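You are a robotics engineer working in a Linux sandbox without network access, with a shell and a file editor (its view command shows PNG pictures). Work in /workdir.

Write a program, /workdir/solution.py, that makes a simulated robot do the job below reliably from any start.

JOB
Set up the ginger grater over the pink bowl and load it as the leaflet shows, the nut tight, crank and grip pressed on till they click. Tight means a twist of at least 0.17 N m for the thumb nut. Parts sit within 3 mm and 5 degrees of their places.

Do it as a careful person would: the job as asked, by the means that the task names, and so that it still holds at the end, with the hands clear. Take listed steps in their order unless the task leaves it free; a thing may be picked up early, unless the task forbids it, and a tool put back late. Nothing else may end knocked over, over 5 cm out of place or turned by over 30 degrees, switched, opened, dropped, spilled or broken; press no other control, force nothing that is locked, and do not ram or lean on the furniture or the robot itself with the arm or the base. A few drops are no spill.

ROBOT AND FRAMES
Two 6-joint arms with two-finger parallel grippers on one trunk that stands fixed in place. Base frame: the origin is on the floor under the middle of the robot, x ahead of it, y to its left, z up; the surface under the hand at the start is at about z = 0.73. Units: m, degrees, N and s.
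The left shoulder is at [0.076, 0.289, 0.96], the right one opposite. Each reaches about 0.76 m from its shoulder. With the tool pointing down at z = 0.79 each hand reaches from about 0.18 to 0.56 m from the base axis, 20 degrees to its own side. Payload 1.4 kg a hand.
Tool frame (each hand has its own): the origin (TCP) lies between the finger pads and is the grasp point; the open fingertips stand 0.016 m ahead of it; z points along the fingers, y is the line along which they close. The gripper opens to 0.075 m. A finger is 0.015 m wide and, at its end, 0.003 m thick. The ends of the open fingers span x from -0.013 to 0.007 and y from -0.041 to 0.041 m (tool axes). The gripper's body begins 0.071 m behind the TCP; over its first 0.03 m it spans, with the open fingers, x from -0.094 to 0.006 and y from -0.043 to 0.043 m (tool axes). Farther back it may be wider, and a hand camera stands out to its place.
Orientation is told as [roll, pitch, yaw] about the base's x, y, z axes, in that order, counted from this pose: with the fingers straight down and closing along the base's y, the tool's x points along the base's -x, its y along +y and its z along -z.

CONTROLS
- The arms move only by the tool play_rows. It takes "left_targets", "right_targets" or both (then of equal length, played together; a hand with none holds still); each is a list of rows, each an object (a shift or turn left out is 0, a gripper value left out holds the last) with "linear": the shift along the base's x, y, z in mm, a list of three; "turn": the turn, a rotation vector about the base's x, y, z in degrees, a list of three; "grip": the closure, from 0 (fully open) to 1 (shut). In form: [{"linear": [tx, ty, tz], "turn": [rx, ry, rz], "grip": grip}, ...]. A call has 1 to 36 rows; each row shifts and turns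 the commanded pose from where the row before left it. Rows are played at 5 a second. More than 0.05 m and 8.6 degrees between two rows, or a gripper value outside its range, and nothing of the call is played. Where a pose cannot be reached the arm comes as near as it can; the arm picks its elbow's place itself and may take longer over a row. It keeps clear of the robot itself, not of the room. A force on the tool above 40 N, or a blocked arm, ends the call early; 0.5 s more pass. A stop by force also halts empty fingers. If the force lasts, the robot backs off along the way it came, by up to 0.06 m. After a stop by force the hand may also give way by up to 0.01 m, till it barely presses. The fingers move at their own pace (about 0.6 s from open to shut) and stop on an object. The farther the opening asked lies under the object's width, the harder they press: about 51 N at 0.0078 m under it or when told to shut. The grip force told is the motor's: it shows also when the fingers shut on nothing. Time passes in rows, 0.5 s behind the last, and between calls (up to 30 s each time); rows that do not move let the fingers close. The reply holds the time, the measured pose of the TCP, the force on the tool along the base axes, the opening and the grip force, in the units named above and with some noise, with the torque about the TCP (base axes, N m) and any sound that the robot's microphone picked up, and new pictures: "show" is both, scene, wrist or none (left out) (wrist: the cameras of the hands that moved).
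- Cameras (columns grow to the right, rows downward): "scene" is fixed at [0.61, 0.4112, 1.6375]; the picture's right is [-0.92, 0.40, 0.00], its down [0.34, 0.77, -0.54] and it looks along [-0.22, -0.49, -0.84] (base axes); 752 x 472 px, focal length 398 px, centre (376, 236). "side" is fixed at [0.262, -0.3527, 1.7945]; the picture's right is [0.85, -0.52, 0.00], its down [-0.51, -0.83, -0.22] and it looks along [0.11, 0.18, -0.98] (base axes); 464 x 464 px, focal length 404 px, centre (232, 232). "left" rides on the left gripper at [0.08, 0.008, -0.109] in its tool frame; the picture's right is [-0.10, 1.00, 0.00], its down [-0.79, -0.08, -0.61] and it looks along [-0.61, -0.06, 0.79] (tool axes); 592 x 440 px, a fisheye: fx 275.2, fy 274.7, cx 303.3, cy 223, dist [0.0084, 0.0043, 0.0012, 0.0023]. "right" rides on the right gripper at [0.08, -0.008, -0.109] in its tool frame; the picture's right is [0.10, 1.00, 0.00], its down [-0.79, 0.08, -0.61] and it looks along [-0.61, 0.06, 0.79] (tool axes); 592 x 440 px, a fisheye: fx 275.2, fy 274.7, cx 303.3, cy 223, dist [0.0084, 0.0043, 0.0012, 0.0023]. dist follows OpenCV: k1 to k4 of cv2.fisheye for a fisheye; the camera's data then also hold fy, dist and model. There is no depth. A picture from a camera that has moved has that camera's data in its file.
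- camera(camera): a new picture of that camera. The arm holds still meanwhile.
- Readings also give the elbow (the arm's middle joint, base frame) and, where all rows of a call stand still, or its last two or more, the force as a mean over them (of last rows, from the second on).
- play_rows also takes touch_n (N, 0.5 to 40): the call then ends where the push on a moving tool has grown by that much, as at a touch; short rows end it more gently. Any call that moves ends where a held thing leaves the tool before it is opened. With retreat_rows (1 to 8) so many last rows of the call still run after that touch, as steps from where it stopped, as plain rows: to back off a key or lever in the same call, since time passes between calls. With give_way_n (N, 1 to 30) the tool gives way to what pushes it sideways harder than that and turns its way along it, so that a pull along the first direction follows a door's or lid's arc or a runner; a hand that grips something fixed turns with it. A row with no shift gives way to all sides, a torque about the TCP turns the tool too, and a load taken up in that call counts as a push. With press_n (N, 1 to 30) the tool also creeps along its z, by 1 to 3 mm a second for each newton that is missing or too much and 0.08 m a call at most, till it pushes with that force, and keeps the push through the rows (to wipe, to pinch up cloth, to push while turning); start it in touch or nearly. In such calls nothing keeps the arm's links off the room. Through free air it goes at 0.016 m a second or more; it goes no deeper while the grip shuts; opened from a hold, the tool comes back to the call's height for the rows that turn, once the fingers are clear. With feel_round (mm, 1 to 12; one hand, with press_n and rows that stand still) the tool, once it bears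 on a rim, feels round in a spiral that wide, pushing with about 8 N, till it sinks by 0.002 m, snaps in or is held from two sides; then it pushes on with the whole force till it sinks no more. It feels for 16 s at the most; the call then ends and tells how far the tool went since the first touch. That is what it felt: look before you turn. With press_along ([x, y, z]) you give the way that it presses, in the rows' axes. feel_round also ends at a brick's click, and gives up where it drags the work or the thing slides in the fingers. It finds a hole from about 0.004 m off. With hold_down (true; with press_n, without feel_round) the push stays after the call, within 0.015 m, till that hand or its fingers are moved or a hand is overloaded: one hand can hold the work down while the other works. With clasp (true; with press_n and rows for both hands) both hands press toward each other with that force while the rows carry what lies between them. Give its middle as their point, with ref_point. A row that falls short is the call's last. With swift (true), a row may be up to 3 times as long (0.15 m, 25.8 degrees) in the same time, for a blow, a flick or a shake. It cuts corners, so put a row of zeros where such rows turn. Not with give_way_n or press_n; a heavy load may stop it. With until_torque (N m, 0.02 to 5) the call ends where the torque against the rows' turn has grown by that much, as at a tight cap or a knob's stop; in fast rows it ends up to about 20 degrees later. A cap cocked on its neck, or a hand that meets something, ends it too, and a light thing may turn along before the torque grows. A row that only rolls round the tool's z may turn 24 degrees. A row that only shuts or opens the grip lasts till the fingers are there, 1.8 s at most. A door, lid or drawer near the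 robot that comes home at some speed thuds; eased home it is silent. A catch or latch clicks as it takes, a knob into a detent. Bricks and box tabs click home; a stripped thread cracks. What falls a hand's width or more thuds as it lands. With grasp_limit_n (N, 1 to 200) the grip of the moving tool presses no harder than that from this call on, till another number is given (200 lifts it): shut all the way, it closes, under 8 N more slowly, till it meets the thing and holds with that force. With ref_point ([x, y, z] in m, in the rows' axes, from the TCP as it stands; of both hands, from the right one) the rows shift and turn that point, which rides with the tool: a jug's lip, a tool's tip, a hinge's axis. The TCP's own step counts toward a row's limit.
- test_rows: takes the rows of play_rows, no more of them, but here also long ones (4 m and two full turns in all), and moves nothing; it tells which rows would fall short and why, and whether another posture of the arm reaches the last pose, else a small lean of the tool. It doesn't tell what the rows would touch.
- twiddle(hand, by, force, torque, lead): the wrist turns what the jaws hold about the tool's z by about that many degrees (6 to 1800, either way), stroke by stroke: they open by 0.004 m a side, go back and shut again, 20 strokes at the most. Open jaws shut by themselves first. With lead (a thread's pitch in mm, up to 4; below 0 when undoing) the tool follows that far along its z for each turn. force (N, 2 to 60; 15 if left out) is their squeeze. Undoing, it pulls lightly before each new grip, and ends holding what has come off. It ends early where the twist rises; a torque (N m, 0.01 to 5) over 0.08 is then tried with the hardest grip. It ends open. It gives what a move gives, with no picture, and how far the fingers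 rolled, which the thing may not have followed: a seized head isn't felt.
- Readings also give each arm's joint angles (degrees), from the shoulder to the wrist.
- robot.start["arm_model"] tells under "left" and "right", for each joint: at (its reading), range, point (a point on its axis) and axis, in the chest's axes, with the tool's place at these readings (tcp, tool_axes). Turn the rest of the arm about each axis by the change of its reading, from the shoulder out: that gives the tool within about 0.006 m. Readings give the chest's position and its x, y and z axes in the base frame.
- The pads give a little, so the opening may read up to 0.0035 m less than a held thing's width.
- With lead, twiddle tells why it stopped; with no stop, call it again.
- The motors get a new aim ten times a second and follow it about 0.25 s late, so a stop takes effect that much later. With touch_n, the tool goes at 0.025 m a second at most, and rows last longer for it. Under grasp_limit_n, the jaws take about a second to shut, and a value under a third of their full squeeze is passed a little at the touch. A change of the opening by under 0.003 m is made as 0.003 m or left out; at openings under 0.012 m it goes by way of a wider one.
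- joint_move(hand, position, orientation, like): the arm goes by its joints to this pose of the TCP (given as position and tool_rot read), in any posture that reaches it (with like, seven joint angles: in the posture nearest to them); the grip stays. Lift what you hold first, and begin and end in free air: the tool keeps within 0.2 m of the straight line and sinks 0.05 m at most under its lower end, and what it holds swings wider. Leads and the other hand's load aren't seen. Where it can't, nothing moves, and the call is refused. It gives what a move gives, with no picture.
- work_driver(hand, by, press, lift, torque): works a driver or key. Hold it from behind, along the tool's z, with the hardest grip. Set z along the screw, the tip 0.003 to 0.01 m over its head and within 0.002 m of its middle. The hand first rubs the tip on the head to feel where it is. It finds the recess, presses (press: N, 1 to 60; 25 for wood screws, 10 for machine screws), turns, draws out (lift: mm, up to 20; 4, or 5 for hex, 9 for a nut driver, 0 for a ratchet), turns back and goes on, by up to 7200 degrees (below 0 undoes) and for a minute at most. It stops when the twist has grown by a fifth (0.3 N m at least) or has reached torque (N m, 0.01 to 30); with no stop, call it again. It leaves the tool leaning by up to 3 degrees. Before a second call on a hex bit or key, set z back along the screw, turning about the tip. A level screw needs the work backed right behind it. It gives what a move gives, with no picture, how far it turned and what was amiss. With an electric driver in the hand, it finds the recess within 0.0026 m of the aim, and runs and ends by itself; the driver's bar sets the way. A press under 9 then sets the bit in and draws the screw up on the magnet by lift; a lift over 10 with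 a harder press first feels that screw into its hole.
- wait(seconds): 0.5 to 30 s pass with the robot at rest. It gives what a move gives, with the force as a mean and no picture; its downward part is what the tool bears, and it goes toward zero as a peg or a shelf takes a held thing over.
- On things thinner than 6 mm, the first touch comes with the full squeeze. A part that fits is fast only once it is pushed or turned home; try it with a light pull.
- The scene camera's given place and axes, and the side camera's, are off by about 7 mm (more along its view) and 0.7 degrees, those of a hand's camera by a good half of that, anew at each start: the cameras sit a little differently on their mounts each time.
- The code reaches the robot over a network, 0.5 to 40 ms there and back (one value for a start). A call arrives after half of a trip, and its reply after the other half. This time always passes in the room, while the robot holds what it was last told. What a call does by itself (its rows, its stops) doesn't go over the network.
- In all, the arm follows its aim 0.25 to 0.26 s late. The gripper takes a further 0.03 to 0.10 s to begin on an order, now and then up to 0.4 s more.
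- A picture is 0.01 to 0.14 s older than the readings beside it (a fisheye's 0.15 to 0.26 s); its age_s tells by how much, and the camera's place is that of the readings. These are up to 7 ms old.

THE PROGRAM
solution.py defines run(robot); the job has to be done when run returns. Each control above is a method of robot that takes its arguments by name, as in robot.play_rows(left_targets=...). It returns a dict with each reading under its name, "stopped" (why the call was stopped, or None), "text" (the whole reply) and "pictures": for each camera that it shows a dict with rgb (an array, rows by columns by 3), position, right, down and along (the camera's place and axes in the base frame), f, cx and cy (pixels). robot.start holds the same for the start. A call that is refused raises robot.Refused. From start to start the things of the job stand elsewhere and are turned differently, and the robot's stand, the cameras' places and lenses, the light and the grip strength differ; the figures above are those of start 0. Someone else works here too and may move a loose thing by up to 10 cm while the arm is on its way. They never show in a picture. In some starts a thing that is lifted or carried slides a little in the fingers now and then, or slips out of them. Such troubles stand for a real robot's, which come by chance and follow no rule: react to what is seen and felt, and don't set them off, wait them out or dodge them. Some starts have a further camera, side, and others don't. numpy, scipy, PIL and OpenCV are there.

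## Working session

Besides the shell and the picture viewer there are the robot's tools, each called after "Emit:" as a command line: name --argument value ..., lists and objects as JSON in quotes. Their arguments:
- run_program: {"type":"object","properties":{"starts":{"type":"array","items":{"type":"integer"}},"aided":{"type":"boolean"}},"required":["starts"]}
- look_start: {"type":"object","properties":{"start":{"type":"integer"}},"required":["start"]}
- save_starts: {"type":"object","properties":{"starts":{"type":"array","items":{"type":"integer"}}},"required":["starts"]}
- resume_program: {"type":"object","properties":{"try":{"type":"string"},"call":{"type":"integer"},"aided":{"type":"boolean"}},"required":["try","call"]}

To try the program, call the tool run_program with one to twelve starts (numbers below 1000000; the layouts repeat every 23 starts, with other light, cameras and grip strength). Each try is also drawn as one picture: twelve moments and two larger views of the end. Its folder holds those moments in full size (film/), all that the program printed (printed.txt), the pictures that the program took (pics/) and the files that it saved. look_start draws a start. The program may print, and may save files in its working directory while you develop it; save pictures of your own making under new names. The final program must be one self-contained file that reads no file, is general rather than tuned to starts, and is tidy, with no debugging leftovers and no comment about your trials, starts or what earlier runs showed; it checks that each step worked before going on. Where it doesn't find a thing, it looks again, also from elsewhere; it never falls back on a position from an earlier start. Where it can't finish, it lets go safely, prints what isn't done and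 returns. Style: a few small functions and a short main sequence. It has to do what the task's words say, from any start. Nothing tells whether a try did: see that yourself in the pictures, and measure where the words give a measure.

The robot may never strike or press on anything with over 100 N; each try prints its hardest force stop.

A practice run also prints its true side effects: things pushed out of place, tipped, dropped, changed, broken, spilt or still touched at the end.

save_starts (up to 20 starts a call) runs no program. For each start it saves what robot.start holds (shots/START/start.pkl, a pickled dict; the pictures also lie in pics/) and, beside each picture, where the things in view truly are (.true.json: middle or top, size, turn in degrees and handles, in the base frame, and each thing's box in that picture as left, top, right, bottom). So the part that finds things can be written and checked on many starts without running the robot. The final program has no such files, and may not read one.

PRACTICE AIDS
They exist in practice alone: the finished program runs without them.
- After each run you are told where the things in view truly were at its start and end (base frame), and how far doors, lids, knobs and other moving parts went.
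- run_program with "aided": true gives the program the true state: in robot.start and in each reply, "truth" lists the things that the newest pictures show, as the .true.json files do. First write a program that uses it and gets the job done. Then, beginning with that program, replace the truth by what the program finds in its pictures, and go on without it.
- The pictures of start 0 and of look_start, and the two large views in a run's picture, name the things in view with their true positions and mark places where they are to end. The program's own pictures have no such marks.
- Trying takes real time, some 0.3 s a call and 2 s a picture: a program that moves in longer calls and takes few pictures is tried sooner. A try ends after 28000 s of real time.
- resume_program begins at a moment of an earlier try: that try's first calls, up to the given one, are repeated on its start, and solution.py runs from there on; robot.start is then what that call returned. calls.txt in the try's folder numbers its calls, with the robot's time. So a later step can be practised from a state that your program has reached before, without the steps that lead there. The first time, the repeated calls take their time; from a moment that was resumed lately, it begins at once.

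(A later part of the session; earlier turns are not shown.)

```bash
cd /workdir && cat > src/30_parts.py <<'EOF'
# ---------------------------------------------------------------- the parts

def both(half, middle=0.0):
    return middle - half, middle + half


def square(half, z, x=0.0, y=0.0):
    return both(half, x), both(half, y), z


def bowl_shape():
    wall = [(0, 28), (10, 42), (22, 52), (38, 59), (60, 62)]
    shape = Shape([lathe(wall)], [lathe([(max(h, 3), r - 3) for h, r in wall] + [(99, 59)])])
    flank = ring(shift(z=48), 25, 50) * (0.4, 0.4, 1, 1, 1, 1, 1, 1, 1, 2)
    shape.lines = np.vstack([ring(shift(z=60), 63.5), flank[flank[:, 8] == 1]])
    shape.half[:2] = 63.5
    return shape


def finger_shape():
    tip, middle, root = ((-5.6, 7.7), (-0.7, 1.75), 12.5), ((-26.7, 8.1), (0.2, 6.3), -14.5), ((-48.6, 8.5), (1.1, 16.7), -40)
    shape = Shape([wedge(middle, tip), wedge(root, middle), wedge(((-66, 9), (1.5, 23), -60), root)])
    shape.lines = shape.lines[shape.lines[:, 2] > -39.9]
    return shape


def pinch(point, yaw=0.0, bite=8.0, lean=0.0, tilts=range(-180, 180, 10)):
    """Tool poses that close on a point along one line, with the fingertips so far past the point."""
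    return [shift(*point) @ turn("z", yaw) @ turn("x", lean) @ turn("z", flip) @ turn("y", 180 + tilt) @ shift(z=bite - 16)
            for flip in (0, 180) for tilt in tilts]


class Kind:
    """What is known of a part beforehand. It looks the same so many folds round its z, and goes into place down its z."""

    def __init__(self, shape, pinches=(), folds=1, rests=(EYE,), squeeze=200):
        self.shape, self.rests, self.squeeze = shape, np.array(rests), squeeze
        self.folds = turn("z", np.arange(folds) * 360 / folds)
        self.grasps = np.array([grasp for _, grasps in pinches for grasp in grasps])
        self.widths = np.array([width for width, grasps in pinches for _ in grasps])
        points = np.vstack([shape.corners, shape.lines[:, :3]])
        self.skin = points[np.unique((points / 14).round(), axis=0, return_index=True)[1]]


ROUND = 24
FINGER = finger_shape()
PALM = Shape([box((-94, 6), both(43), (-85, -62)), lathe([(-200, 30), (-85, 30)], shift(-44)),
              lathe([(-140, 18), (-112, 18)], shift(88))])
BASE = Kind(Shape([box(both(100), both(69.9), (4, 15.65), 5.8), lathe([(15.65, 2.9), (31, 2.9)], shift(60, -52.1)),
                   lathe([(15.65, 4), (26.7, 4), (28.2, 2.5)], shift(60, 30), (1,))],
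                  marks=[ring(shift(-39, 0, 16.4), 34.8, 2.3)]))
BOWL = Kind(bowl_shape(), [(4, pinch((59.5, 0, 52), 90, lean=8))], ROUND, squeeze=25)
COLUMN = Kind(Shape([slab(both(18), both(53), (0, 6), 8), box(both(16), both(15, 11), (3.4, 52), 2.6),
                     box(*square(10.1, (52, 67.9), y=11)), wedge(square(10.1, 67.9, y=11), square(8, 70, y=11))],
                    [lathe([(0, 4.6), (6, 4.6)], shift(y=41)), lathe([(0, 3.6), (6, 3.6)], shift(y=-41))]),
              [(30, pinch((0, 11, 40))), (32, pinch((0, 11, 40), 90))])
NUT = Kind(Shape([lathe([(0, 8), (6.4, 8)]), lathe([(6.4, 12.1), (19, 12.1)])], [lathe([(0, 2.9), (19, 2.9)])]),
           [(24.2, pinch((0, 0, 13), bite=7))], ROUND)
BARREL = shift(z=52.3) @ turn("y", 90)
HOUSING = Kind(Shape([lathe([(-39.3, 30), (39.3, 30)], BARREL), box((-37, 34.06), both(20.9), (67.3, 97)),
                      box((-14.5, 25.6), both(17.5), (0, 21))],
                     [lathe([(-39.3, 25.76), (34, 25.76)], BARREL), lathe([(34, 8.5), (39.3, 8.5)], BARREL),
                      box((-33.9, 31), both(17.8), (83.6, 97)), box(both(28.8, -1.5), both(14.6), (52.3, 83.6)),
                      wedge(square(12, 0, 5.5), square(10.4, 2, 5.5)), box(*square(10.4, (2, 18), 5.5))]),
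               [(41.8, pinch((0, 0, 88))), (3.1, pinch((32.5, 0, 92), 90, bite=5)), (60, pinch((0, 0, 52.3)))])
DRUM = Kind(Shape([lathe([(36.5, 28.5), (58.5, 28.5)]), lathe([(-33.4, 25.3), (36.5, 25.3)]),
                   lathe([(-44.6, 7.5), (-33.4, 7.5)]), box(*square(5.05, (-58.5, -44.6)))],
                  [lathe([(-31, 22.9), (58.5, 22.9)], creases=(1,))], [ring(shift(z=-31), 25.3)]),
            [(57, pinch((0, 0, 49), yaw)) for yaw in range(0, 90, 15)], 4, [shift(z=34) @ turn("y", -90)])
CRANK = Kind(Shape([box(*square(12, (0, 18))), box((12, 55), both(9.25), (0.2, 13.7)),
                    lathe([(0.2, 9.25), (13.7, 9.25)], shift(55)), lathe([(13.7, 4), (30, 4)], shift(55))],
                   [wedge(square(7, 0), square(5.4, 1.5)), box(*square(5.4, (1.5, 13)))]),
             [(13.5, pinch((41, 0, 7), bite=5, lean=90))],
             rests=[shift(z=12.4) @ turn("y", 3) @ turn("x", side) for side in (90, -90)])
GRIP = Kind(Shape([lathe([(0, 11.9), (16.4, 11.9)], creases=(0,)), lathe([(16.4, 11.9), (26.8, 12.7), (33, 9.1)], creases=(1, 2))],
                  [lathe([(0, 5.8), (1.5, 4.2)]), lathe([(1.5, 4.2), (15, 4.2)], creases=())]),
            [(25, pinch((0, 0, 13), bite=7))], ROUND, [shift(z=11.9) @ turn("y", 88.5)])
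HOPPER = Kind(Shape([box(both(32), both(17.55), (0, 56))], [box(both(28.9), both(14.45), (0, 56))]),
              [(35.1, pinch((0, 0, 44))), (64, pinch((0, 0, 44), 90))], 2, squeeze=20)
GINGER = Kind(Shape([lathe([(0, 11.4), (36, 11.4)])]), [(22.8, pinch((0, 0, 31), bite=6))], ROUND, squeeze=6)
PUSHER = Kind(Shape([box(both(28), both(13.6), (2, 45)), wedge((both(26), both(11.6), 0), (both(28), both(13.6), 2)),
                     wedge((both(28), both(13.6), 45), (both(26), both(11.6), 47)),
                     lathe([(47, 8), (56.5, 12.9), (66.8, 12.9), (69, 10)], creases=(1, 2))]),
              [(27.2, pinch((0, 0, 39), bite=7)), (56, pinch((0, 0, 39), 90, bite=7))], 2)
CRADLE = Kind(Shape([box(both(45), both(34), (0, 24))]), folds=2)


EOF
cat > src/50_world.py <<'EOF'
# ---------------------------------------------------------------- where everything is

STATES = 6 * 26
HELD, LYING = spread(3, 6), spread(6, 6, 0.3, 0.5, 0.5, 8)


class Frame:
    """A pose that hangs on another one. One Kalman filter keeps the errors of all frames."""

    def __init__(self, parent, place, doubt):
        self.world = parent.world
        self.slot = slice(6 * len(self.world.frames), 6 * len(self.world.frames) + 6)
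        self.world.frames.append(self)
        self.put(parent, place, doubt)

    @property
    def pose(self):
        return self.parent.pose @ self.place

    def own_slopes(self):
        return np.eye(6)

    def slopes(self):
        """The frame's step, in its own axes, for each of the filter's errors."""
        slopes = carry(inv(self.place)) @ self.parent.slopes()
        slopes[:, self.slot] += self.own_slopes()
        return slopes

    def slopes_from(self, other):
        return self.slopes() - carry(inv(self.pose) @ other.pose) @ other.slopes()

    def correct(self, step):
        self.place = self.place @ from_step(step)

    def loosen(self, doubt):
        self.world.doubt[self.slot, self.slot] += doubt

    def put(self, parent, place, doubt):
        self.parent, self.place = parent, place
        self.world.doubt[self.slot] = self.world.doubt[:, self.slot] = 0
        self.loosen(doubt)

    def hang_on(self, parent):
        change = np.eye(STATES)
        change[self.slot] = self.slopes_from(parent)
        self.world.doubt = change @ self.world.doubt @ change.T
        self.parent, self.place = parent, inv(parent.pose) @ self.pose


class Thing(Frame):
    """It hangs on the world while it lies loose, on an arm while it is held, and on another thing once it is fitted."""

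    def __init__(self, world, name, kind):
        self.name, self.kind, self.shape, self.known = name, kind, kind.shape, False
        super().__init__(world, EYE, spread(0))

    @property
    def middle(self):
        return at(self.pose, self.shape.middle)

    def in_own_axes(self, doubt):
        """Takes a doubt about the thing's middle, in the room's axes."""
        matrix = carry(inv(self.pose) @ shift(*self.middle))
        return matrix @ doubt @ matrix.T

    def loosen(self, doubt):
        super().loosen(self.in_own_axes(doubt))


class World:
    pose = EYE

    def __init__(self, robot):
        self.robot, self.world, self.frames, self.doubt = robot, self, [], np.zeros((STATES, STATES))
        self.chance, self.reply, self.sounds = np.random.default_rng(0), robot.start, ""
        self.arms = self.left, self.right = Arm(self, "left"), Arm(self, "right")
        self.left.other, self.right.other = self.right, self.left
        kinds = dict(base=BASE, bowl=BOWL, drum=DRUM, cradle=CRADLE, housing=HOUSING, column=COLUMN, pusher=PUSHER,
                     crank=CRANK, ginger=GINGER, second_ginger=GINGER, nut=NUT, grip=GRIP, hopper=HOPPER)
        self.things = [Thing(self, name, kind) for name, kind in kinds.items()]
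        self.__dict__.update({thing.name: thing for thing in self.things})

    def slopes(self):
        return np.zeros((6, STATES))


def blockers_for(eye, thing):
    """The shapes, placed in the camera's frame, that may stand between a camera pose and a thing."""
    world = thing.world
    placed = [(t.shape, t.pose) for t in world.things if t.known and t is not thing and t.kind not in (HOPPER, CRADLE)]
    placed += [(shape, arm.pose @ place) for arm in world.arms for shape, place in arm.fingers() + [(PALM, EYE)]]
    line = np.linspace(eye[:3, 3], thing.middle, 20)
    cone = np.linspace(0, norm(thing.shape.half), 20)
    return [(shape, inv(eye) @ pose) for shape, pose in placed
            if (norm(line - at(pose, shape.middle)) - cone).min() < norm(shape.half)]


def best_fit(view, shape, guess, doubt, blockers):
    """Fits from as many starts as the doubt calls for."""
    chance = np.random.default_rng(0)
    starts = [guess] + [guess @ from_step(step) for step in chance.multivariate_normal(np.zeros(6), doubt, 16, check_valid="ignore")]
    moves = view.project(at(np.array(starts), shape.corners[::3])) - view.project(at(guess, shape.corners[::3]))
    slip, warp = np.sqrt((moves.mean(1) ** 2).mean()), moves.std(1).mean()
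    search = min(4 * slip, 60) if slip > 1.5 else 0
    reaches = (8, 5, 3, 2) if warp > 1 else (4, 3, 2)
    fits = []
    for start in starts[:int(min(1 + 2 * warp, 10))]:
        fits.append(fit(view, [(shape, EYE)], guess, doubt, start, search, blockers, reaches))
        if fits[-1].score > 0.85:
            break
    return max(fits, key=lambda found: found.merit)


def observe(view, thing, least=0.55):
    """Corrects the filter by what a picture shows of a thing, and tells whether it was there."""
    world, camera = thing.world, view.camera
    guess, slopes, blockers = inv(camera.pose) @ thing.pose, thing.slopes_from(camera), blockers_for(camera.pose, thing)
    distance, ray = norm(at(guess, thing.shape.middle)), unit(inv(guess)[:3, 3] - thing.shape.middle)
    blur = 0.25 * distance / view.focal[0]
    noise = spread(blur, np.degrees(blur / norm(thing.shape.half)))
    noise[:3, :3] += np.outer(ray, ray) * (0.7 * blur * distance / norm(thing.shape.half)) ** 2
    doubt = slopes @ world.doubt @ slopes.T + noise
    found = best_fit(view, thing.shape, guess, doubt, blockers)
    if found.score < 0.8:
        upset = HELD if thing.parent in world.arms else LYING if thing.parent is world else spread(2.5, 3)
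        second = best_fit(view, thing.shape, guess, doubt + thing.in_own_axes(upset), blockers)
        if second.merit > found.merit + 0.1 and second.score > least + 0.05:
            thing.loosen(upset)
            found, doubt = second, doubt + thing.in_own_axes(upset)
    if found.score > least:
        gain = world.doubt @ slopes.T @ inv(doubt)
        world.doubt = world.doubt - gain @ (doubt - inv(found.information + inv(doubt))) @ gain.T
        world.doubt = (world.doubt + world.doubt.T) / 2
        aim = guess @ from_step(slopes @ gain @ to_step(inv(guess) @ found.pose))
        for goal in (found.pose, aim):
            errors = gain @ to_step(inv(thing.pose) @ camera.pose @ goal)
            for frame in world.frames:
                frame.correct(errors[frame.slot])
    return found


EOF
python - <<'EOF'
s=open('/workdir/src/40_vision.py').read()
s=s.replace('''        self.blockers = []
''','').replace('''[(s, pose @ p) for s, p in group] + view.blockers + list(blockers)''','''[(s, pose @ p) for s, p in group] + list(blockers)''')
s=s.replace('''    """One picture with its lens. The pose of the camera is set by whoever took it."""

    def __init__(self, picture):
        self.rgb = picture["rgb"]
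        self.pose = shift(*np.array(picture["position"]) * 1000)
        self.pose[:3, :3] = np.array([picture["right"], picture["down"], picture["along"]]).T
''','''    """One picture, with its lens and the frame of its camera."""

    def __init__(self, picture, camera):
        self.rgb, self.camera = picture["rgb"], camera
''')
i=s.index('class Fit:')
s=s[:i]+'''class Fit:
    """A pose in the camera's frame, what the picture tells of it (in the body's axes), and the share of lines found."""

    def __init__(self, pose, information=np.zeros((6, 6)), score=0.0, support=0.0, surprise=0.0):
        self.pose, self.information, self.score, self.support = pose, information, score, support
        self.merit = score - 0.003 * surprise


def fit(view, group, guess, doubt, start, search=0, blockers=(), reaches=(5, 3, 2)):
    """Lays the group's lines on the picture's edges. The doubt tells how far off the guess may be, in its own axes."""
    pose, result, prior = start, Fit(guess), inv(doubt)
    for reach in ((search,) if search else ()) + tuple(reaches):
        points, pixels, normals, weights = visible_lines(view, group, pose, blockers)
        if weights.sum() < 5:
            return Fit(guess)
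        if search:
            old, new = view.rays([pixels.mean(0), pixels.mean(0) + slide(view, pixels, normals, weights, search)[0]])
            pose, search = shift(*(new - old) * norm(at(pose, points.mean(0)))) @ pose, 0
            continue
        weights = weights * np.where(crowded(pixels, normals), 0.2, 1)
        offsets, strengths = edges_across(view, pixels, normals, reach)
        slopes = np.stack([((view.project(at(pose @ from_step(d), points)) - pixels) * normals).sum(1) * 100
                           for d in np.eye(6) / 100], 1)
        drift, step, rows = to_step(inv(guess) @ pose), np.zeros(6), np.arange(len(points))
        for width in np.geomspace(reach * 0.7, max(reach * 0.2, 0.5), 6):
            misses = offsets - (slopes @ step)[:, None]
            best = np.argmax(np.sqrt(strengths) / (1 + (misses / (2 * width)) ** 2), 1)
            clear = strengths[rows, best] / (strengths[rows, best] + view.grain + 3)
            agree = 1 / (1 + (misses[rows, best] / width) ** 2) ** 2
            weighted = slopes.T * weights * clear * agree / width ** 2 / 2
            step = np.linalg.solve(weighted @ slopes + prior, weighted @ offsets[rows, best] - prior @ drift)
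        pose, drift = pose @ from_step(step), drift + step
        found = weights @ (np.minimum(2 * clear, 1) * (abs(misses[rows, best]) < 0.9))
        result = Fit(pose, weighted @ slopes, found / (weights.sum() + 1), found, drift @ prior @ drift)
    return result


'''
open('/workdir/src/40_vision.py','w').write(s)
EOF
python - <<'EOF'
import pickle
s=pickle.load(open('/workdir/shots/1/start.pkl','rb'))
print(s.keys()); print(s['text'][:600]); print([(j.get('range')) for j in s['arm_model']['left']['joints']] if 'joints' in s['arm_model']['left'] else s['arm_model']['left'])
import json
for t in json.load(open('/workdir/shots/1/pics/000_scene.true.json'))['things']: print(t)
EOF
```

```text
dict_keys(['stopped', 'text', 't', 'left_position', 'left_tool_rot', 'left_contact_force', 'left_torque', 'left_width', 'left_finger_force', 'left_joint angles', 'left_elbow', 'right_position', 'right_tool_rot', 'right_contact_force', 'right_torque', 'right_width', 'right_finger_force', 'right_joint angles', 'right_elbow', 'chest position', 'chest axes', 'pictures', 'arm_model'])
t: 0.0
left_position: [0.3104, 0.2422, 0.97]
left_tool_rot: [0.4, 0.8, 0.0]
left_contact_force: [0.4, 0.1, 0.5]
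left_torque: [0.01, 0.02, 0.0]
left_width: 0.0751
left_finger_force: 0.1
left_joint angles: [11.2, 6.8, 0.0, 99.8, 74.2, 90.3, 11.3]
left_elbow: [0.1109, 0.2901, 1.222]
right_position: [0.2834, -0.4285, 0.9846]
right_tool_rot: [-0.8, 0.0, -0.2]
right_contact_force: [0.1, -0.7, -0.8]
right_torque: [-0.01, 0.02, -0.02]
right_width: 0.0751
right_finger_force: 0.0
right_joint angles: [-25.2, 5.1, 0.0, 98.3, 76.4, 90.7, -25.1]
right_elbow: [0.0988, -0.318, 1.2228]
chest position: [0.0, -0
{'at': [11.25, 6.84, 0.0, 99.77, 74.23, 90.27, 11.28], 'range': [[-148.0, 173.0], [-88.0, 118.0], [0.0, 0.0], [2.0, 175.0], [-88.0, 88.0], [2.0, 178.0], [-118.0, 118.0]], 'point': [[0.06, 0.3, -0.0409], [0.0796, 0.2961, 0.0], [0.0796, 0.2961, 0.0], [0.1104, 0.2899, 0.2621], [0.3575, 0.2408, 0.2496], [0.3952, 0.2333, 0.175], [0.356, 0.2413, 0.1403]], 'axis': [[0.0, 0.0, -1.0], [0.195, 0.9808, 0.0], [0.0, 0.0, 0.0], [0.195, 0.9808, 0.0], [0.195, 0.9808, 0.0], [0.9807, -0.195, -0.0145], [0.0133, -0.0075, 0.9999]], 'slides': [False, False, False, False, False, False, False], 'tcp': [0.3103, 0.2423, 0.0099], 'tool_axes': [[-0.9999, -0.0007, 0.0133], [-0.0006, 1.0, 0.0075], [-0.0133, 0.0075, -0.9999]]}
{'name': 'grater base', 'centre': [0.328, 0.068, 0.745], 'size': [0.2, 0.14, 0.031], 'yaw': -91.0, 'tilt': 0, 'foot_top_z': [0.73, 0.761], 'box': [305, 187, 404, 275]}
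{'name': 'catch bowl', 'centre': [0.542, 0.296, 0.76], 'size': [0.128, 0.128, 0.061], 'yaw': -111.0, 'tilt': 0, 'foot_top_z': [0.73, 0.791], 'box': [460, 162, 517, 212]}
{'name': 'grater column', 'centre': [0.499, 0.0, 0.765], 'size': [0.036, 0.106, 0.07], 'yaw': 173.0, 'tilt': 0, 'foot_top_z': [0.73, 0.8], 'box': [388, 265, 428, 307]}
{'name': 'drum housing', 'centre': [0.602, 0.147, 0.778], 'size': [0.079, 0.06, 0.097], 'yaw': -72.0, 'tilt': 0, 'foot_top_z': [0.73, 0.827], 'box': [468, 215, 501, 267]}
{'name': 'grating drum', 'centre': [0.388, 0.37, 0.764], 'size': [0.057, 0.057, 0.117], 'yaw': 106.0, 'tilt': 91, 'foot_top_z': [0.734, 0.793], 'box': [428, 119, 457, 164]}
{'name': 'feed hopper', 'centre': [0.587, 0.056, 0.758], 'size': [0.064, 0.035, 0.056], 'yaw': 167.0, 'tilt': 0, 'foot_top_z': [0.73, 0.786], 'box': [440, 257, 476, 297]}
{'name': 'ginger chunk', 'centre': [0.372, 0.26, 0.748], 'size': [0.024, 0.024, 0.036], 'yaw': 57.0, 'tilt': 0, 'foot_top_z': [0.73, 0.766], 'box': [408, 168, 419, 186]}
{'name': 'ginger chunk', 'centre': [0.338, 0.213, 0.748], 'size': [0.024, 0.024, 0.036], 'yaw': -18.0, 'tilt': 0, 'foot_top_z': [0.73, 0.766], 'box': [386, 176, 396, 193]}
{'name': 'pusher', 'centre': [0.375, -0.201, 0.764], 'size': [0.056, 0.027, 0.069], 'yaw': 138.0, 'tilt': 0, 'foot_top_z': [0.73, 0.799], 'box': [294, 310, 316, 347]}
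{'name': 'thumb nut', 'centre': [0.479, -0.201, 0.739], 'size': [0.024, 0.024, 0.019], 'yaw': 25.0, 'tilt': 0, 'foot_top_z': [0.73, 0.749], 'box': [343, 348, 357, 362]}
{'name': 'grater crank', 'centre': [0.426, -0.129, 0.74], 'size': [0.076, 0.024, 0.03], 'yaw': 17.0, 'tilt': 90, 'foot_top_z': [0.725, 0.756], 'box': [328, 302, 366, 326]}
{'name': 'crank grip', 'centre': [0.427, -0.364, 0.742], 'size': [0.025, 0.025, 0.033], 'yaw': 41.0, 'tilt': 89, 'foot_top_z': [0.729, 0.755], 'box': [270, 404, 290, 420]}
{'name': 'drum cradle', 'centre': [0.386, 0.379, 0.742], 'size': [0.09, 0.068, 0.024], 'yaw': -74.0, 'tilt': 0, 'foot_top_z': [0.73, 0.754], 'box': [424, 135, 458, 167]}
```

```bash
cd /workdir && cat > src/60_arm.py <<'EOF'
# ---------------------------------------------------------------- moving the arms

MOUNT = {"left": from_step([80.2, 7.94, -108.6, -28.45, -31.37, 91.77]),
         "right": from_step([80.1, -7.85, -108.6, -30.56, -27.72, 81.11])}
PLAY = np.array([0.15, 0.2, 0.2, 0.7, 0.7, 0.7])
FRICTION = np.array([0.1, 0.3, 0.25, 0.2, 0.15, 0.15])


class Arm(Frame):
    """The frame of a tool. The soft joints have an aim and a reading, and truly stand an error off the reading."""

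    def __init__(self, world, side):
        super().__init__(Frame(world, shift(*SHOULDER[side]), spread(4, 0.7)), EYE, spread(1, 1, 1, 2.2, 2.2, 2.7))
        self.side, self.error, self.camera = side, np.zeros(6), Frame(self, MOUNT[side], spread(0))
        self.aim = self.read = self.reading()
        self.follow()

    def reading(self):
        roll, pitch, yaw = self.world.reply[self.side + "_tool_rot"]
        position = np.multiply(self.world.reply[self.side + "_position"], 1000)
        return joints_for(self.side, shift(*position) @ turn("z", yaw) @ turn("y", pitch) @ turn("x", roll) @ turn("y", 180))

    def follow(self):
        before, self.read, self.width = self.read, self.reading(), self.world.reply[self.side + "_width"] * 1000
        self.loosen(spread(*PLAY) * min(abs(self.read - before).max() / 60, 1))
        self.correct(0)

    def own_slopes(self):
        return joint_slopes(self.side, self.read + self.error)

    def correct(self, step):
        self.error = self.error + step
        self.place = shift(*-SHOULDER[self.side]) @ links(self.side, self.read + self.error)[-1]

    def links(self, joints):
        return self.parent.pose @ shift(*-SHOULDER[self.side]) @ np.array(links(self.side, joints + self.error))

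    def joints_for(self, tool):
        return joints_for(self.side, shift(*SHOULDER[self.side]) @ inv(self.parent.pose) @ tool) - self.error

    def strain(self, joints, force, point=(0, 0, 10)):
        """How far the aim has to lead the joints for a point of the tool to push with a force."""
        *frames, tool = self.links(joints)
        point = tool[..., :3, :3] @ point + tool[..., :3, 3]
        return np.stack([(np.cross(point - frame[..., :3, 3], force) * frame[..., :3, axis]).sum(-1)
                         for frame, axis in zip(frames, (2, 1, 1, 1, 2, 0))], -1) / STIFFNESS

    def fingers(self):
        return [(FINGER, np.diag([1, side, 1, 1]) @ shift(y=self.width / 2)) for side in (1, -1)]

    @property
    def held(self):
        return next((thing for thing in self.world.things if thing.parent is self), None)


def note(world, reply):
    """Takes in what a move gave."""
    world.reply = reply
    world.sounds += reply["text"]
    for arm in world.arms:
        arm.follow()


def rows_for(arm, path):
    tools = links(arm.side, path)[-1]
    return [dict(linear=(b - a)[:3, 3].tolist(), turn=to_step(b @ inv(a))[3:].tolist()) for a, b in zip(tools, tools[1:])]


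def drive(aims, pace=1.0, still=0):
    """Moves the aim of one arm, or of both, straight to new joint angles."""
    world = next(iter(aims)).world
    rough = [row for arm, aim in aims.items() for row in rows_for(arm, np.linspace(arm.aim, aim, 9))]
    count = int(8 * max(max(norm(row["linear"]) / 32, norm(row["turn"]) / 6.4) for row in rough) / pace) + 1
    shares = np.linspace(0, 1, count + 1)
    shares -= 0.04 * np.sin(2 * np.pi * shares) + 0.015 * np.sin(4 * np.pi * shares)
    rows = {arm: rows_for(arm, arm.aim + np.outer(shares, aim - arm.aim)) + [{}] * still for arm, aim in aims.items()}
    for first in range(0, count + still, 36):
        note(world, world.robot.play_rows(**{arm.side + "_targets": rows[arm][first:first + 36] for arm in aims}))
        for arm, aim in aims.items():
            arm.aim = arm.read if world.reply["stopped"] else aim
        if world.reply["stopped"]:
            raise Setback(f"a move was stopped: {world.reply['stopped']}")


def set_jaws(arm, width, squeeze=200):
    rows = [dict(grip=float(np.clip(1 - width / 75, 0, 1))), {}]
    note(arm.world, arm.world.robot.play_rows(**{arm.side + "_targets": rows}, grasp_limit_n=squeeze))


def nudge(arm, tool, pace=0.25):
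    """Moves the aim by as much as the tool is off a pose."""
    drive({arm: arm.aim + arm.joints_for(tool) - arm.read}, pace)


def settle(arm, tool, tolerance=0.8, tries=4):
    for _ in range(tries):
        miss = to_step(inv(tool) @ arm.pose)
        if norm(miss[:3]) < tolerance and norm(miss[3:]) < 1.5 * tolerance:
            return
        nudge(arm, tool)


def glide(arm, tool, pace=0.3):
    """A short, straight move through free air."""
    goal = np.clip(arm.joints_for(tool), LOWEST - 1, HIGHEST + 1)
    drive({arm: goal + FRICTION * np.tanh((goal - arm.read) / 0.3)}, pace)


def photograph(arm):
    return View(arm.world.robot.camera(camera=arm.side)["pictures"][arm.side], arm.camera)


def calibrate_camera(arm):
    """Finds how the camera sits on the hand from its picture of the open fingers."""
    view, guess = photograph(arm), inv(MOUNT[arm.side])
    doubt = carry(MOUNT[arm.side]) @ spread(4, 4, 6, 0.3, 0.3, 0.3) @ carry(MOUNT[arm.side]).T
    fits = [fit(view, arm.fingers(), guess, doubt, shift(z=z) @ guess, 24, reaches=(8, 4, 2, 2)) for z in (-10, -5, 0, 5, 10)]
    arm.camera.place = inv(max(fits, key=lambda found: found.merit).pose)


EOF
cat > src/65_plan.py <<'EOF'
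# ---------------------------------------------------------------- keeping clear

def finger_balls():
    for z in (14.6, 9, 2, -7, -18, -32, -50):
        radius = np.interp(z, (-58, -40, -14.5, 12.5), (11.5, 8.3, 3.2, 1.4))
        for x in np.linspace(radius - 5.6 - 0.8 * max(12.5 - z, 0), 8 - radius, 4):
            yield from ((x, radius, z, radius, 0.5), (x, -radius, z, radius, -0.5))


HAND_BALLS = np.array([*finger_balls(), *((x, y, -73, 16, 0) for x in (-80, -56, -32, -8) for y in (-29, 0, 29)),
                       (20, 0, -135, 14, 0), (50, 0, -128, 14, 0), (86, 0, -118, 30, 0), (-44, 0, -112, 36, 0), (-44, 0, -166, 46, 0)])
ARM_BALLS = [(1, (0, 0, 170), 42), (1, (0, 0, 264), 52), *((2, (x, 0, 55), 40) for x in (60, 120, 180)), (3, (0, 0, 0), 48)]
TRUNK = Shape([box((-200, 150), both(480), (835, 910)), *(lathe([(900, 60), (1000, 60)], shift(60, y)) for y in (300, -300))])
FAR = 40.0


def hand_balls(tools, widths):
    centres = HAND_BALLS[:, :3] + np.multiply.outer(widths, np.outer(HAND_BALLS[:, 4], (0, 1, 0)))
    return at(tools, centres), HAND_BALLS[:, 3]


def arm_balls(arm, joints, widths, load=None):
    """Centres and radii of balls that fill the arm, and what it carries, at each set of joint angles."""
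    frames = arm.links(joints)
    balls = [(at(frames[link], [centre]), [radius]) for link, centre, radius in ARM_BALLS] + [hand_balls(frames[-1], widths)]
    if load:
        balls.append((at(frames[-1] @ load.place, load.kind.skin), np.full(len(load.kind.skin), 2)))
    return np.concatenate([centres for centres, _ in balls], -2), np.concatenate([radii for _, radii in balls])


def gap_to(placed, centres, radii):
    """For each set of balls, the least gap to any of the placed shapes."""
    points, sizes = centres.reshape(-1, 3), np.resize(radii, centres.size // 3)
    gaps = np.full(len(points), FAR)
    for shape, pose in placed:
        middle, reach = at(pose, shape.middle), abs(pose[:3, :3]) @ shape.half + FAR
        near = np.flatnonzero((abs(points[:, 0] - middle[0]) < reach[0] + sizes) & (abs(points[:, 1] - middle[1]) < reach[1] + sizes))
        local = at(inv(pose), points[near])
        gap = norm(np.maximum(abs(local - shape.middle) - shape.half, 0))
        close = gap - sizes[near] < 25
        gap[close] = np.maximum(gap[close], shape.gap(local[close]))
        gaps[near] = np.minimum(gaps[near], gap - sizes[near])
    return gaps.reshape(centres.shape[:-1]).min(-1)


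def obstacles(world, *ignored):
    return [(TRUNK, EYE)] + [(t.shape, t.pose) for t in world.things if t.known and t not in ignored]


def clearance(arm, joints):
    """For each set of joint angles, how far the arm and its load stay from everything."""
    centres, radii = arm_balls(arm, joints, arm.width, arm.held)
    others, sizes = arm_balls(arm.other, arm.other.read, arm.other.width)
    apart = cdist(centres.reshape(-1, 3), others).reshape(len(joints), -1, len(others)) - sizes
    return np.min([gap_to(obstacles(arm.world, arm.held), centres, radii), (apart.min(2) - radii).min(1) - 10,
                   (centres[..., 2] - radii).min(1) - TABLE], 0)


def route(arm, goal):
    """Joint angles to pass through on the way to the goal."""
    ends, chance = np.array([arm.read, goal]), arm.world.chance
    tight = clearance(arm, ends)

    def free(path):
        need = np.minimum((tight - 2 + 0.6 * cdist(path, ends, "chebyshev")).min(1), 25)
        return clearance(arm, path) >= need

    nodes = ends[0] + chance.uniform(-0.2, 1.2, (400, 1)).clip(0, 1) * (goal - ends[0])
    nodes = np.clip(nodes + chance.uniform(3, 35, (400, 1)) * chance.normal(0, 1, (400, 6)) * (1, 1, 1, 1, 0.7, 1), LOWEST + 3, HIGHEST - 3)
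    nodes = np.vstack([ends, nodes[free(nodes)][:120]])
    lengths, tried = cdist(nodes, nodes) + 15, set()
    for _ in range(600):
        cost, toward = dijkstra(lengths, indices=1, return_predecessors=True)
        if np.isinf(cost[0]):
            break
        stops = [0]
        while stops[-1] != 1:
            stops.append(toward[stops[-1]])
        for a, b in zip(stops, stops[1:]):
            if (a, b) not in tried and not free(np.linspace(nodes[a], nodes[b], int(lengths[a, b] / 2.5))).all():
                lengths[a, b] = lengths[b, a] = np.inf
                break
            tried.add((a, b))
        else:
            return nodes[stops[1:]]
    raise Setback(f"the {arm.side} arm has no free way")


def travel(arm, goal):
    for joints in route(arm, goal):
        drive({arm: joints}, 0.7 if arm.held else 1, still=1)
        if abs(arm.read - joints).max() > 5:
            arm.aim = arm.read
            raise Setback(f"the {arm.side} arm was held up")


def rest(arm):
    joints = np.array([math.copysign(20, SHOULDER[arm.side][1]), -10, 110, 65, 0, 0])
    if abs(arm.read - joints).max() > 3:
        travel(arm, joints)


def viewpoint(arm, target, things, across=(), distances=(140, 260)):
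    """Joint angles from which the arm's camera sees much of the things, looking across the given directions."""
    draw = lambda *limits: arm.world.chance.uniform(*limits, 6000)
    eyes = (shift(*target) @ turn("z", draw(0, 360)) @ turn("y", draw(92, 180)) @ turn("z", draw(0, 360))
            @ shift(z=-draw(*distances)) @ turn("x", draw(-28, -12)) @ turn("y", draw(-22, 22)))
    joints = arm.joints_for(eyes @ inv(arm.camera.place))
    rays = target - eyes[:, :3, 3]
    marks = sum(1.5 * np.log(norm(np.cross(unit(rays), way)) + 0.1) for way in across) - np.log(norm(rays))
    marks -= norm(joints - arm.read) / 400
    best = [i for i in np.argsort(-marks) if slack(joints[i]) > 4][:500]
    best = np.compress(clearance(arm, joints[best]) > 22, best) if best else best
    if not len(best):
        raise Setback(f"the {arm.side} camera has no view of the {things[0].name}")

    def seen(i):
        lines = [visible_lines(arm.lens, [(t.shape, EYE)], inv(eyes[i]) @ t.pose, blockers_for(eyes[i], t, [arm.other]))[3] for t in things]
        return marks[i] + sum(np.log(weights.sum() + 1) for weights in lines)

    return joints[max([*best[:15], *best[15:120:7]], key=seen)]


EOF
python - <<'EOF'
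import re
def sub(f,a,b):
    s=open('/workdir/src/'+f).read(); assert a in s,(f,a); open('/workdir/src/'+f,'w').write(s.replace(a,b))
sub('10_geometry.py','from scipy.spatial import ConvexHull\n','from scipy.sparse.csgraph import dijkstra\nfrom scipy.spatial import ConvexHull\nfrom scipy.spatial.distance import cdist\n')
sub('50_world.py','def blockers_for(eye, thing):','def blockers_for(eye, thing, arms):')
sub('50_world.py','for arm in world.arms for shape, place in arm.fingers()','for arm in arms for shape, place in arm.fingers()')
sub('50_world.py','''    guess, slopes, blockers = inv(camera.pose) @ thing.pose, thing.slopes_from(camera), blockers_for(camera.pose, thing)
''','''    guess, slopes = inv(camera.pose) @ thing.pose, thing.slopes_from(camera)
    blockers = blockers_for(camera.pose, thing, world.arms)
''')
sub('60_arm.py','''    arm.camera.place = inv(max(fits, key=lambda found: found.merit).pose)''','''    arm.camera.place, arm.lens = inv(max(fits, key=lambda found: found.merit).pose), view''')
EOF
cat > dev/sub.py <<'EOF'
import glob
def sub(f,a,b):
    f=glob.glob(f'/workdir/src/{f}*')[0] if f[0].isdigit() else '/workdir/dev/'+f
    s=open(f).read(); assert s.count(a)==1,(f,s.count(a),a); open(f,'w').write(s.replace(a,b))
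def redef(f,name,code):
    import re
    f=glob.glob(f'/workdir/src/{f}*')[0]; s=open(f).read()
    m=re.search(r'^(def|class) '+name+r'\b.*?\n\n\n',s,re.S|re.M); assert m,name
    open(f,'w').write(s[:m.start()]+(code.strip('\n')+'\n\n\n' if code.strip() else '')+s[m.end():])
EOF
```

```text
(no output)
```

```bash
cd /workdir && cat > src/67_grasps.py <<'EOF'
# ---------------------------------------------------------------- choosing grasps

def opening(width):
    return np.minimum(width + 24, 75)


@functools.cache
def sound_grasps(kind):
    """Which of a kind's grasps keep the rest of the hand off the part."""
    gaps = [gap_to([(kind.shape, EYE)], *hand_balls(kind.grasps @ shift(z=-back), widths))
            for back, widths in ((0, kind.widths + 6), (0, opening(kind.widths)), (15, opening(kind.widths)))]
    return np.min(gaps, 0) > 1


def grasp_costs(arm, thing, poses, away, push=(0, 0, 0)):
    """How awkward it is to hold the thing, by pose, fold and grasp, and to move it away so far."""
    kind = thing.kind
    tools = (np.array(poses)[:, None] @ kind.folds)[:, :, None] @ kind.grasps
    costs = np.full(tools.shape[:3], np.inf)
    index = np.argwhere(sound_grasps(kind) & (tools[..., 2, 2] < 0.1))
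    tools = tools[tuple(index.T)]
    joints = arm.joints_for(np.array([tools, tools @ shift(z=-45), shift(*away) @ tools]))
    strain = arm.strain(joints[0], push) if norm(push) else 0 * joints[0]
    room = np.minimum(slack(joints).min(0), slack(joints[0] + strain))
    keep = room > 2
    if keep.any():
        centres, radii = arm_balls(arm, joints[:, keep].reshape(-1, 6), np.tile(opening(kind.widths[index[keep, 2]]), 3))
        gap = np.minimum(gap_to(obstacles(arm.world, thing), centres, radii), 4 * ((centres[..., 2] - 1.2 * radii).min(1) - TABLE))
        gap = gap.reshape(3, -1).min(0)
        tilt = np.degrees(np.arccos(np.clip(-tools[keep, 2, 2], -1, 1)))
        effort = norm(strain[keep]) / 15 if norm(push) else tilt / 45
        costs[tuple(index[keep].T)] = np.where(gap > 2.5, 10 / room[keep] + 12 / np.maximum(gap, 1) + effort ** 2, np.inf)
    return costs


def best_grasp(thing, costs):
    """The tool's place on the thing, and the width, for the least of costs by fold and grasp."""
    fold, grasp = np.unravel_index(costs.argmin(), costs.shape)
    return thing.kind.folds[fold] @ thing.kind.grasps[grasp], thing.kind.widths[grasp]


EOF
cat > src/75_handle.py <<'EOF'
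# ---------------------------------------------------------------- handling things

def look(arm, *things):
    """Takes a picture, and tells whether it shows the last of the things."""
    view = photograph(arm)
    return [observe(view, thing).score > 0.55 for thing in things][-1]


def take_hold(arm, thing, grasp, width):
    set_jaws(arm, opening(width))
    travel(arm, arm.joints_for(thing.pose @ grasp @ shift(z=-50)))
    for back in (22, 0, 0):
        if not look(arm, thing):
            raise Setback(f"the {thing.name} is not where it was")
        glide(arm, thing.pose @ grasp @ shift(z=-back))
    settle(arm, thing.pose @ grasp)
    set_jaws(arm, 0, thing.kind.squeeze)
    if not -4.5 < arm.width - width < 3:
        raise Setback(f"the fingers did not close on the {thing.name}")


def pick(arm, thing, grasp, width):
    take_hold(arm, thing, grasp, width)
    thing.hang_on(arm)
    thing.loosen(spread(1.5, 3))
    glide(arm, shift(z=35) @ arm.pose)
    if not look(arm, thing):
        raise Setback(f"the {thing.name} is not seen in the hand")


def let_go(arm, parent):
    thing = arm.held
    drive({arm: arm.read}, 0.4)
    set_jaws(arm, arm.width + 16)
    if thing:
        thing.hang_on(parent)
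    glide(arm, arm.pose @ shift(z=-45))


class Seat:
    """Where a thing belongs on another one, and for how long a stretch it slides in."""

    def __init__(self, host, place, depth, push=6):
        self.host, self.place, self.depth, self.push = host, place, depth, push

    @property
    def pose(self):
        return self.host.pose @ self.place


def miss_of(thing, seat):
    return to_step(inv(seat.pose) @ thing.pose)


def over(thing, seat, height):
    """The pose of the tool that holds the thing so high over its seat."""
    return seat.pose @ shift(z=height) @ inv(thing.place)


def fetch(thing, seat, arms, allowed=True):
    options = []
    for arm in arms:
        costs = grasp_costs(arm, thing, [thing.pose], (0, 0, 35))[0]
        costs += np.where(allowed, grasp_costs(arm, thing, [seat.pose], seat.pose[:3, 2] * (seat.depth + 15))[0].min(0), np.inf)
        options.append((costs.min(), arm, *best_grasp(thing, costs)))
    cost, arm, grasp, width = min(options, key=lambda option: option[0])
    if np.isinf(cost):
        raise Setback(f"no grasp suits the {thing.name}")
    rest(arm.other)
    pick(arm, thing, grasp, width)
    return arm


def bring(arm, thing, seat):
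    """Carries the held thing to just over its seat, and brings the other hand's camera to bear on the two."""
    places = seat.place @ thing.kind.folds
    joints = arm.joints_for(seat.host.pose @ places @ shift(z=[[0], [seat.depth + 20]]) @ inv(thing.place))
    ease = np.minimum(slack(joints), 20).min(0) + gap_to(obstacles(arm.world, thing), *arm_balls(arm, joints[0], arm.width + 16))
    best = np.argmax(ease - norm(joints[0] - arm.read) / 20 + 100 * np.minimum(slack(joints).min(0) - 2, 0))
    seat.place = places[best]
    travel(arm, joints[1, best])
    look(arm, arm.world.base, seat.host, thing)
    mouth = at(seat.pose, (0, 0, seat.depth + 8))
    travel(arm.other, viewpoint(arm.other, mouth, [thing, seat.host], [seat.pose[:3, 2], unit(mouth - arm.camera.pose[:3, 3])]))


def watch(thing, seat, arms):
    for arm in arms:
        look(arm, *dict.fromkeys([thing.world.base, seat.host, thing]))


def line_up(arm, thing, seat, height):
    for _ in range(8):
        miss = miss_of(thing, seat)
        if norm(miss[:2]) < 0.35 and abs(miss[2] - height) < 1 and norm(miss[3:]) < 0.5:
            return
        nudge(arm, over(thing, seat, height))


def slide_in(arm, thing, seat, until=0.0):
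    """Moves the thing down its seat, harder and harder where it sticks. Tells how high it stayed."""
    push, height = 0.0, miss_of(thing, seat)[2]
    while push < seat.push:
        step = 2.5 if height > seat.depth - 4 else 6
        goal = arm.joints_for(over(thing, seat, min(max(height - step, until - 1), height - 1)))
        drive({arm: goal + FRICTION * np.tanh((goal - arm.read) / 0.15) + arm.strain(goal, -push * seat.pose[:3, 2])}, 0.15)
        before, height = height, miss_of(thing, seat)[2]
        push = push + 2 if before - height < 0.8 else push
    return height


def insert(arm, thing, seat):
    bring(arm, thing, seat)
    watch(thing, seat, [arm.other])
    glide(arm, over(thing, seat, seat.depth + 5))
    watch(thing, seat, arm.world.arms)
    line_up(arm, thing, seat, seat.depth + 2)
    watch(thing, seat, arm.world.arms)
    line_up(arm, thing, seat, seat.depth + 1.5)
    slide_in(arm, thing, seat)
    watch(thing, seat, arm.world.arms)


EOF
cat > dev/hooks.py <<'EOF'

# ================= dev hooks
import pickle as _pk, time as _tm, base64 as _b64, zlib as _zl, traceback as _tb
np.set_printoptions(precision=1,suppress=True,linewidth=200)
class _D: n=0; depth=0; rec=[]; truth={}; f=None; world=None; snaps={}; t0=_tm.process_time()
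def _s(a):
    if isinstance(a,Thing): return a.name
    if isinstance(a,Arm): return a.side
    if isinstance(a,(float,np.floating)): return f'{a:.2f}'
    if isinstance(a,np.ndarray): return str(to_step(a) if a.shape==(4,4) else a if a.size<9 else '..').replace('  ',' ').replace('  ',' ')
    if isinstance(a,(list,tuple)): return '('+' '.join(map(_s,a))+')' if len(a)<7 else '..'
    return str(a) if isinstance(a,(str,int,bool,np.bool_,np.integer,type(None),Exception)) else '_'
def log(*a):
    _D.f.write(f'{_D.n:4d} '+' '*_D.depth+' '.join(map(_s,a))+'\n'); _D.f.flush()
class _Spy:
    def __init__(s,r): s.r=r; s.start=r.start; s.Refused=r.Refused; s.keep(r.start)
    def keep(s,r):
        for t in r.get('truth') or []: _D.truth[t['name']]=[u for u in r['truth'] if u['name']==t['name']]
        _D.now=r.get('truth') or []
    def __getattr__(s,k):
        def f(**kw):
            _D.n+=1; r=getattr(s.r,k)(**kw); s.keep(r)
            x=[l for l in r['text'].split('\n') if l and not l.startswith(('left_','right_','chest','t:'))]
            if k not in('camera','test_rows') and (x or r['stopped']): log('!!',k,str(r['stopped']),' | '.join(x))
            return r
        return f
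def _trace(name,result=False):
    g=globals().get(name)
    if g is None: return
    def f(*a,**k):
        log('>',name,*a); _D.depth+=1
        try:
            r=g(*a,**k)
            if result: log('=',r)
            return r
        except Setback as e:
            if not hasattr(e,'told'): e.told=1; log('SETBACK',e)
            raise
        finally: _D.depth-=1
    globals()[name]=f
_NAMES=dict(base='grater base',bowl='catch bowl',column='grater column',housing='drum housing',drum='grating drum',hopper='feed hopper',ginger='ginger chunk',second_ginger='ginger chunk',pusher='pusher',nut='thumb nut',crank='grater crank',grip='crank grip',cradle='drum cradle',leaflet='leaflet')
def _shape_name(s,w): return 'FINGER' if s is FINGER else 'PALM' if s is PALM else next(t.name for t in w.things if t.shape is s)
_observe=observe
def observe(view,thing,*a,**k):
    w=thing.world; g=inv(view.camera.pose)@thing.pose; sl=thing.slopes_from(view.camera); S=sl@w.doubt@sl.T
    bl=[(_shape_name(s,w),p) for s,p in blockers_for(view.camera.pose,thing,w.arms)]
    r=_observe(view,thing,*a,**k); d=to_step(inv(g)@r.pose); cam=getattr(view.camera.parent,'side','scene')
    _D.rec.append(dict(n=_D.n,cam=cam,name=thing.name,guess=g,pose=r.pose,score=r.score,support=r.support,doubt=S,blockers=bl))
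    e=[thing.middle-np.array(t['centre'])*1000 for t in _D.now if t['name']==_NAMES.get(thing.name)]
    log('see',cam[0],thing,r.score,int(r.support),'d',d,'sd',np.sqrt(abs(np.diag(S)))[:3],*(['err',min(e,key=norm)] if e else []))
    return r
def true_pose(thing,t):
    mid=shift(*np.array(t['centre'])*1000); n=thing.name; R=thing.kind.rests[0].copy(); z=R[2,3]; R[:3,3]=0
    P=mid@turn('z',t['yaw']+dict(drum=180).get(n,0))@R@shift(*-thing.shape.middle); P[2,3]=TABLE+z
    return P
def from_truth(w):
    for th in w.things:
        ts=_D.truth.get(_NAMES[th.name]); i=int(th.name=='second_ginger')
        if ts and len(ts)>i and not th.known: th.put(w,true_pose(th,ts[i]),spread(2,2,.3,.5,.5,3)); th.known=True
def snap(w,tag):
    ix={id(f):i for i,f in enumerate(w.frames)}
    st=[{k:(ix.get(id(v),-1) if k=='parent' else v) for k,v in f.__dict__.items() if k=='parent' or isinstance(v,(np.ndarray,float,bool,int,np.bool_))} for f in w.frames]
    _D.snaps[tag]=(_D.n,_pk.dumps((st,w.doubt,{k:v for k,v in w.__dict__.items() if isinstance(v,np.ndarray) and k!='doubt'}))); log('SNAP',tag,'cpu',_tm.process_time()-_D.t0,'t',w.reply['t'])
def restore(w,blob):
    st,w.doubt,more=_pk.loads(_zl.decompress(_b64.b64decode(blob))); w.__dict__.update(more)
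    for f,d in zip(w.frames,st):
        f.__dict__.update(d); f.parent=w if d['parent']<0 else w.frames[d['parent']]
    for a in w.arms: a.lens=photograph(a)
def harness(body):
    def run(robot):
        _D.f=open('log.txt','w'); _D.n=_RESUME[0] if _RESUME else 0
        try: body(_Spy(robot))
        except Exception as e: log('CRASH',_tb.format_exc()); print('CRASH',repr(e)[:200])
        finally: log('END cpu',_tm.process_time()-_D.t0); _pk.dump((_D.rec,_D.snaps),open('rec.pkl','wb'))
    return run
for _n in 'take_hold pick let_go fetch bring line_up insert travel set_jaws'.split(): _trace(_n)
for _n in 'slide_in miss_of'.split(): _trace(_n,True)
def miss_of(thing,seat):
    m=to_step(inv(seat.pose)@thing.pose); a=thing.parent
    log('miss',np.array2string(m,precision=2),*(['lead',a.aim-a.read,'F',np.array(a.world.reply[a.side+'_contact_force'])] if isinstance(a,Arm) else [])); return m
EOF
cat > dev/build.py <<'EOF'
"""build.py [dev main] [run snap]"""
import glob,sys,pickle,base64,zlib
src=''.join(open(f).read() for f in sorted(glob.glob('/workdir/src/[0-9]*.py')))
if len(sys.argv)>1:
    res=None
    if len(sys.argv)>2:
        d=glob.glob(f'/workdir/runs/{sys.argv[2]}')[0]; n,b=pickle.load(open(d+'/rec.pkl','rb'))[1][sys.argv[3]]
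        res=(n,base64.b64encode(zlib.compress(b)).decode()); print('resume',d,'call',n)
    src+=f'\n_RESUME={res!r}\n'+open('/workdir/dev/hooks.py').read()+open(f'/workdir/dev/{sys.argv[1]}.py').read()
open('/workdir/solution.py','w').write(src.rstrip()+'\n'); compile(src,'s','exec')
EOF
cat > dev/t_plan.py <<'EOF'
from load import *
import layouts
_RESUME=None
exec(open('hooks.py').read()); _D.f=open('/dev/null','w')
class R: Refused=Exception
def world(i):
    r=R(); r.start=pickle.load(open(f'../shots/{i}/start.pkl','rb')); r.start['truth']=layouts.truth(i); _D.truth={}
    w=World(_Spy(r)); from_truth(w)
    for a in w.arms: a.lens=View(r.start['pictures'][a.side],a.camera)
    return w
if __name__=='__main__':
    w=world(14)
    for t in w.things:
        if len(t.kind.grasps):
            t0=time.time(); c=[grasp_costs(a,t,[t.pose],(0,0,35)) for a in w.arms]
            print(t.name,len(t.kind.skin),sound_grasps(t.kind).reshape(-1,36).sum(1),[(np.isfinite(x).sum(),x.min().round(1)) for x in c],round(time.time()-t0,2))
    t0=time.time(); j=viewpoint(w.left,w.column.middle,[w.column],[(0,0,1)]); print(j,time.time()-t0); print(route(w.left,j),time.time()-t0)
    # truth conventions
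    P=pics('005*')
    for name,i in (('crank',14),('grip',22),('drum',38)):
        p=P[i]; w=world(6); a=getattr(w,p['cam']); w.reply=p['read']; [b.follow() for b in w.arms]; th=getattr(w,name); v=View(p,a.camera)
        for k,rest_ in enumerate(th.kind.rests):
          for yaw in (0,90,180,270):
            t=tru(p,_NAMES[name]); Rr=rest_.copy(); Rr[:3,3]=0
            g=inv(a.camera.pose)@shift(*np.array(t['centre'])*1000)@turn('z',t['yaw']+yaw)@Rr@shift(*-th.shape.middle); t0=time.time()
            print(name,k,yaw,round(best_fit(v,th.shape,g,spread(8,4),[]).score,2),round(time.time()-t0,2))
EOF
cd dev && python t_plan.py
```

```text
Traceback (most recent call last):
  File "/workdir/dev/t_plan.py", line 1, in <module>
    from load import *
  File "/workdir/dev/load.py", line 4, in <module>
    exec(compile(_src,'/tmp/_lib.py','exec'))
    ~~~~^^^^^^^^^^^^^^^^^^^^^^^^^^^^^^^^^^^^^
  File "/tmp/_lib.py", line 856, in <module>
    @functools.cache
     ^^^^^^^^^
NameError: name 'functools' is not defined. Did you forget to import 'functools'?
```

```bash
cd /workdir/dev && python -c "
from sub import *
sub('10','import itertools\n','import functools\nimport itertools\n')" && python t_plan.py
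```

```text
bowl 124 [7 7] [(np.int64(180), np.float64(0.5)), (np.int64(0), np.float64(inf))] 0.01
drum 65 [27 27 27 27 27 27 27 27 27 27 27 27] [(np.int64(28), np.float64(3.5)), (np.int64(0), np.float64(inf))] 0.04
housing 120 [17 17  1  1 36 36] [(np.int64(0), np.float64(inf)), (np.int64(16), np.float64(0.6))] 0.01
column 53 [23 23 23 27] [(np.int64(8), np.float64(1.0)), (np.int64(5), np.float64(1.3))] 0.01
pusher 53 [36 36 36 36] [(np.int64(0), np.float64(inf)), (np.int64(24), np.float64(0.6))] 0.01
crank 36 [10 10] [(np.int64(1), np.float64(1.7)), (np.int64(9), np.float64(1.0))] 0.01
ginger 19 [36 36] [(np.int64(242), np.float64(0.5)), (np.int64(0), np.float64(inf))] 0.02
second_ginger 19 [36 36] [(np.int64(236), np.float64(0.6)), (np.int64(0), np.float64(inf))] 0.01
nut 18 [36 36] [(np.int64(146), np.float64(0.9)), (np.int64(204), np.float64(0.7))] 0.03
grip 27 [36 36] [(np.int64(2), np.float64(2.4)), (np.int64(6), np.float64(1.5))] 0.02
hopper 36 [36 36 36 36] [(np.int64(4), np.float64(2.2)), (np.int64(46), np.float64(0.6))] 0.01
[-40.   50.   87.3  77.3 -30.3  70.1] 0.13004446029663086
[[-35.2  39.5  89.7  75.3 -27.1  50.2]
 [-40.   50.   87.3  77.3 -30.3  70.1]] 0.1745913028717041
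crank 0 0 0.86 0.05
crank 0 90 0.37 0.09
crank 0 180 0.6 0.08
crank 0 270 0.43 0.08
crank 1 0 0.67 0.07
crank 1 90 0.48 0.07
crank 1 180 0.67 0.07
crank 1 270 0.34 0.09
grip 0 0 0.55 0.05
grip 0 90 0.57 0.02
grip 0 180 0.85 0.02
grip 0 270 0.45 0.03
drum 0 0 0.66 0.32
drum 0 90 0.36 0.21
drum 0 180 0.79 0.28
drum 0 270 0.48 0.22
```

```bash
cd /workdir/dev && sed -i "s/dict(drum=180)/dict(drum=180,grip=180)/" hooks.py && cat >> hooks.py <<'EOF'
def begin(robot):
    w=World(robot)
    if _RESUME: restore(w,_RESUME[1]); return w
    from_truth(w)
    for a in w.arms: rest(a)
    for a in w.arms: calibrate_camera(a); log('mount',inv(MOUNT[a.side])@a.camera.place)
    robot.camera(camera='scene'); from_truth(w)
    for a in w.arms:
        travel(a,viewpoint(a,w.base.middle,[w.base],distances=(250,400))); look(a,w.base); rest(a)
    snap(w,'begin'); return w
EOF
cat > m1.py <<'EOF'
@harness
def run(robot):
    w=begin(robot)
    for th,seat in ((w.bowl,Seat(w.base,shift(-39,0,15.7),3,4)),(w.column,Seat(w.base,shift(60,-11,15.7),15.3)),(w.housing,Seat(w.column,shift(-5.5,11,52),18)),(w.hopper,Seat(w.housing,shift(-1.5,0,83.6),13.4))):
        a=fetch(th,seat,w.arms); insert(a,th,seat); let_go(a,seat.host); watch(th,seat,w.arms); miss_of(th,seat); snap(w,th.name)
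    for a in w.arms: rest(a)
EOF
python build.py m1
```

```text
(no output)
```

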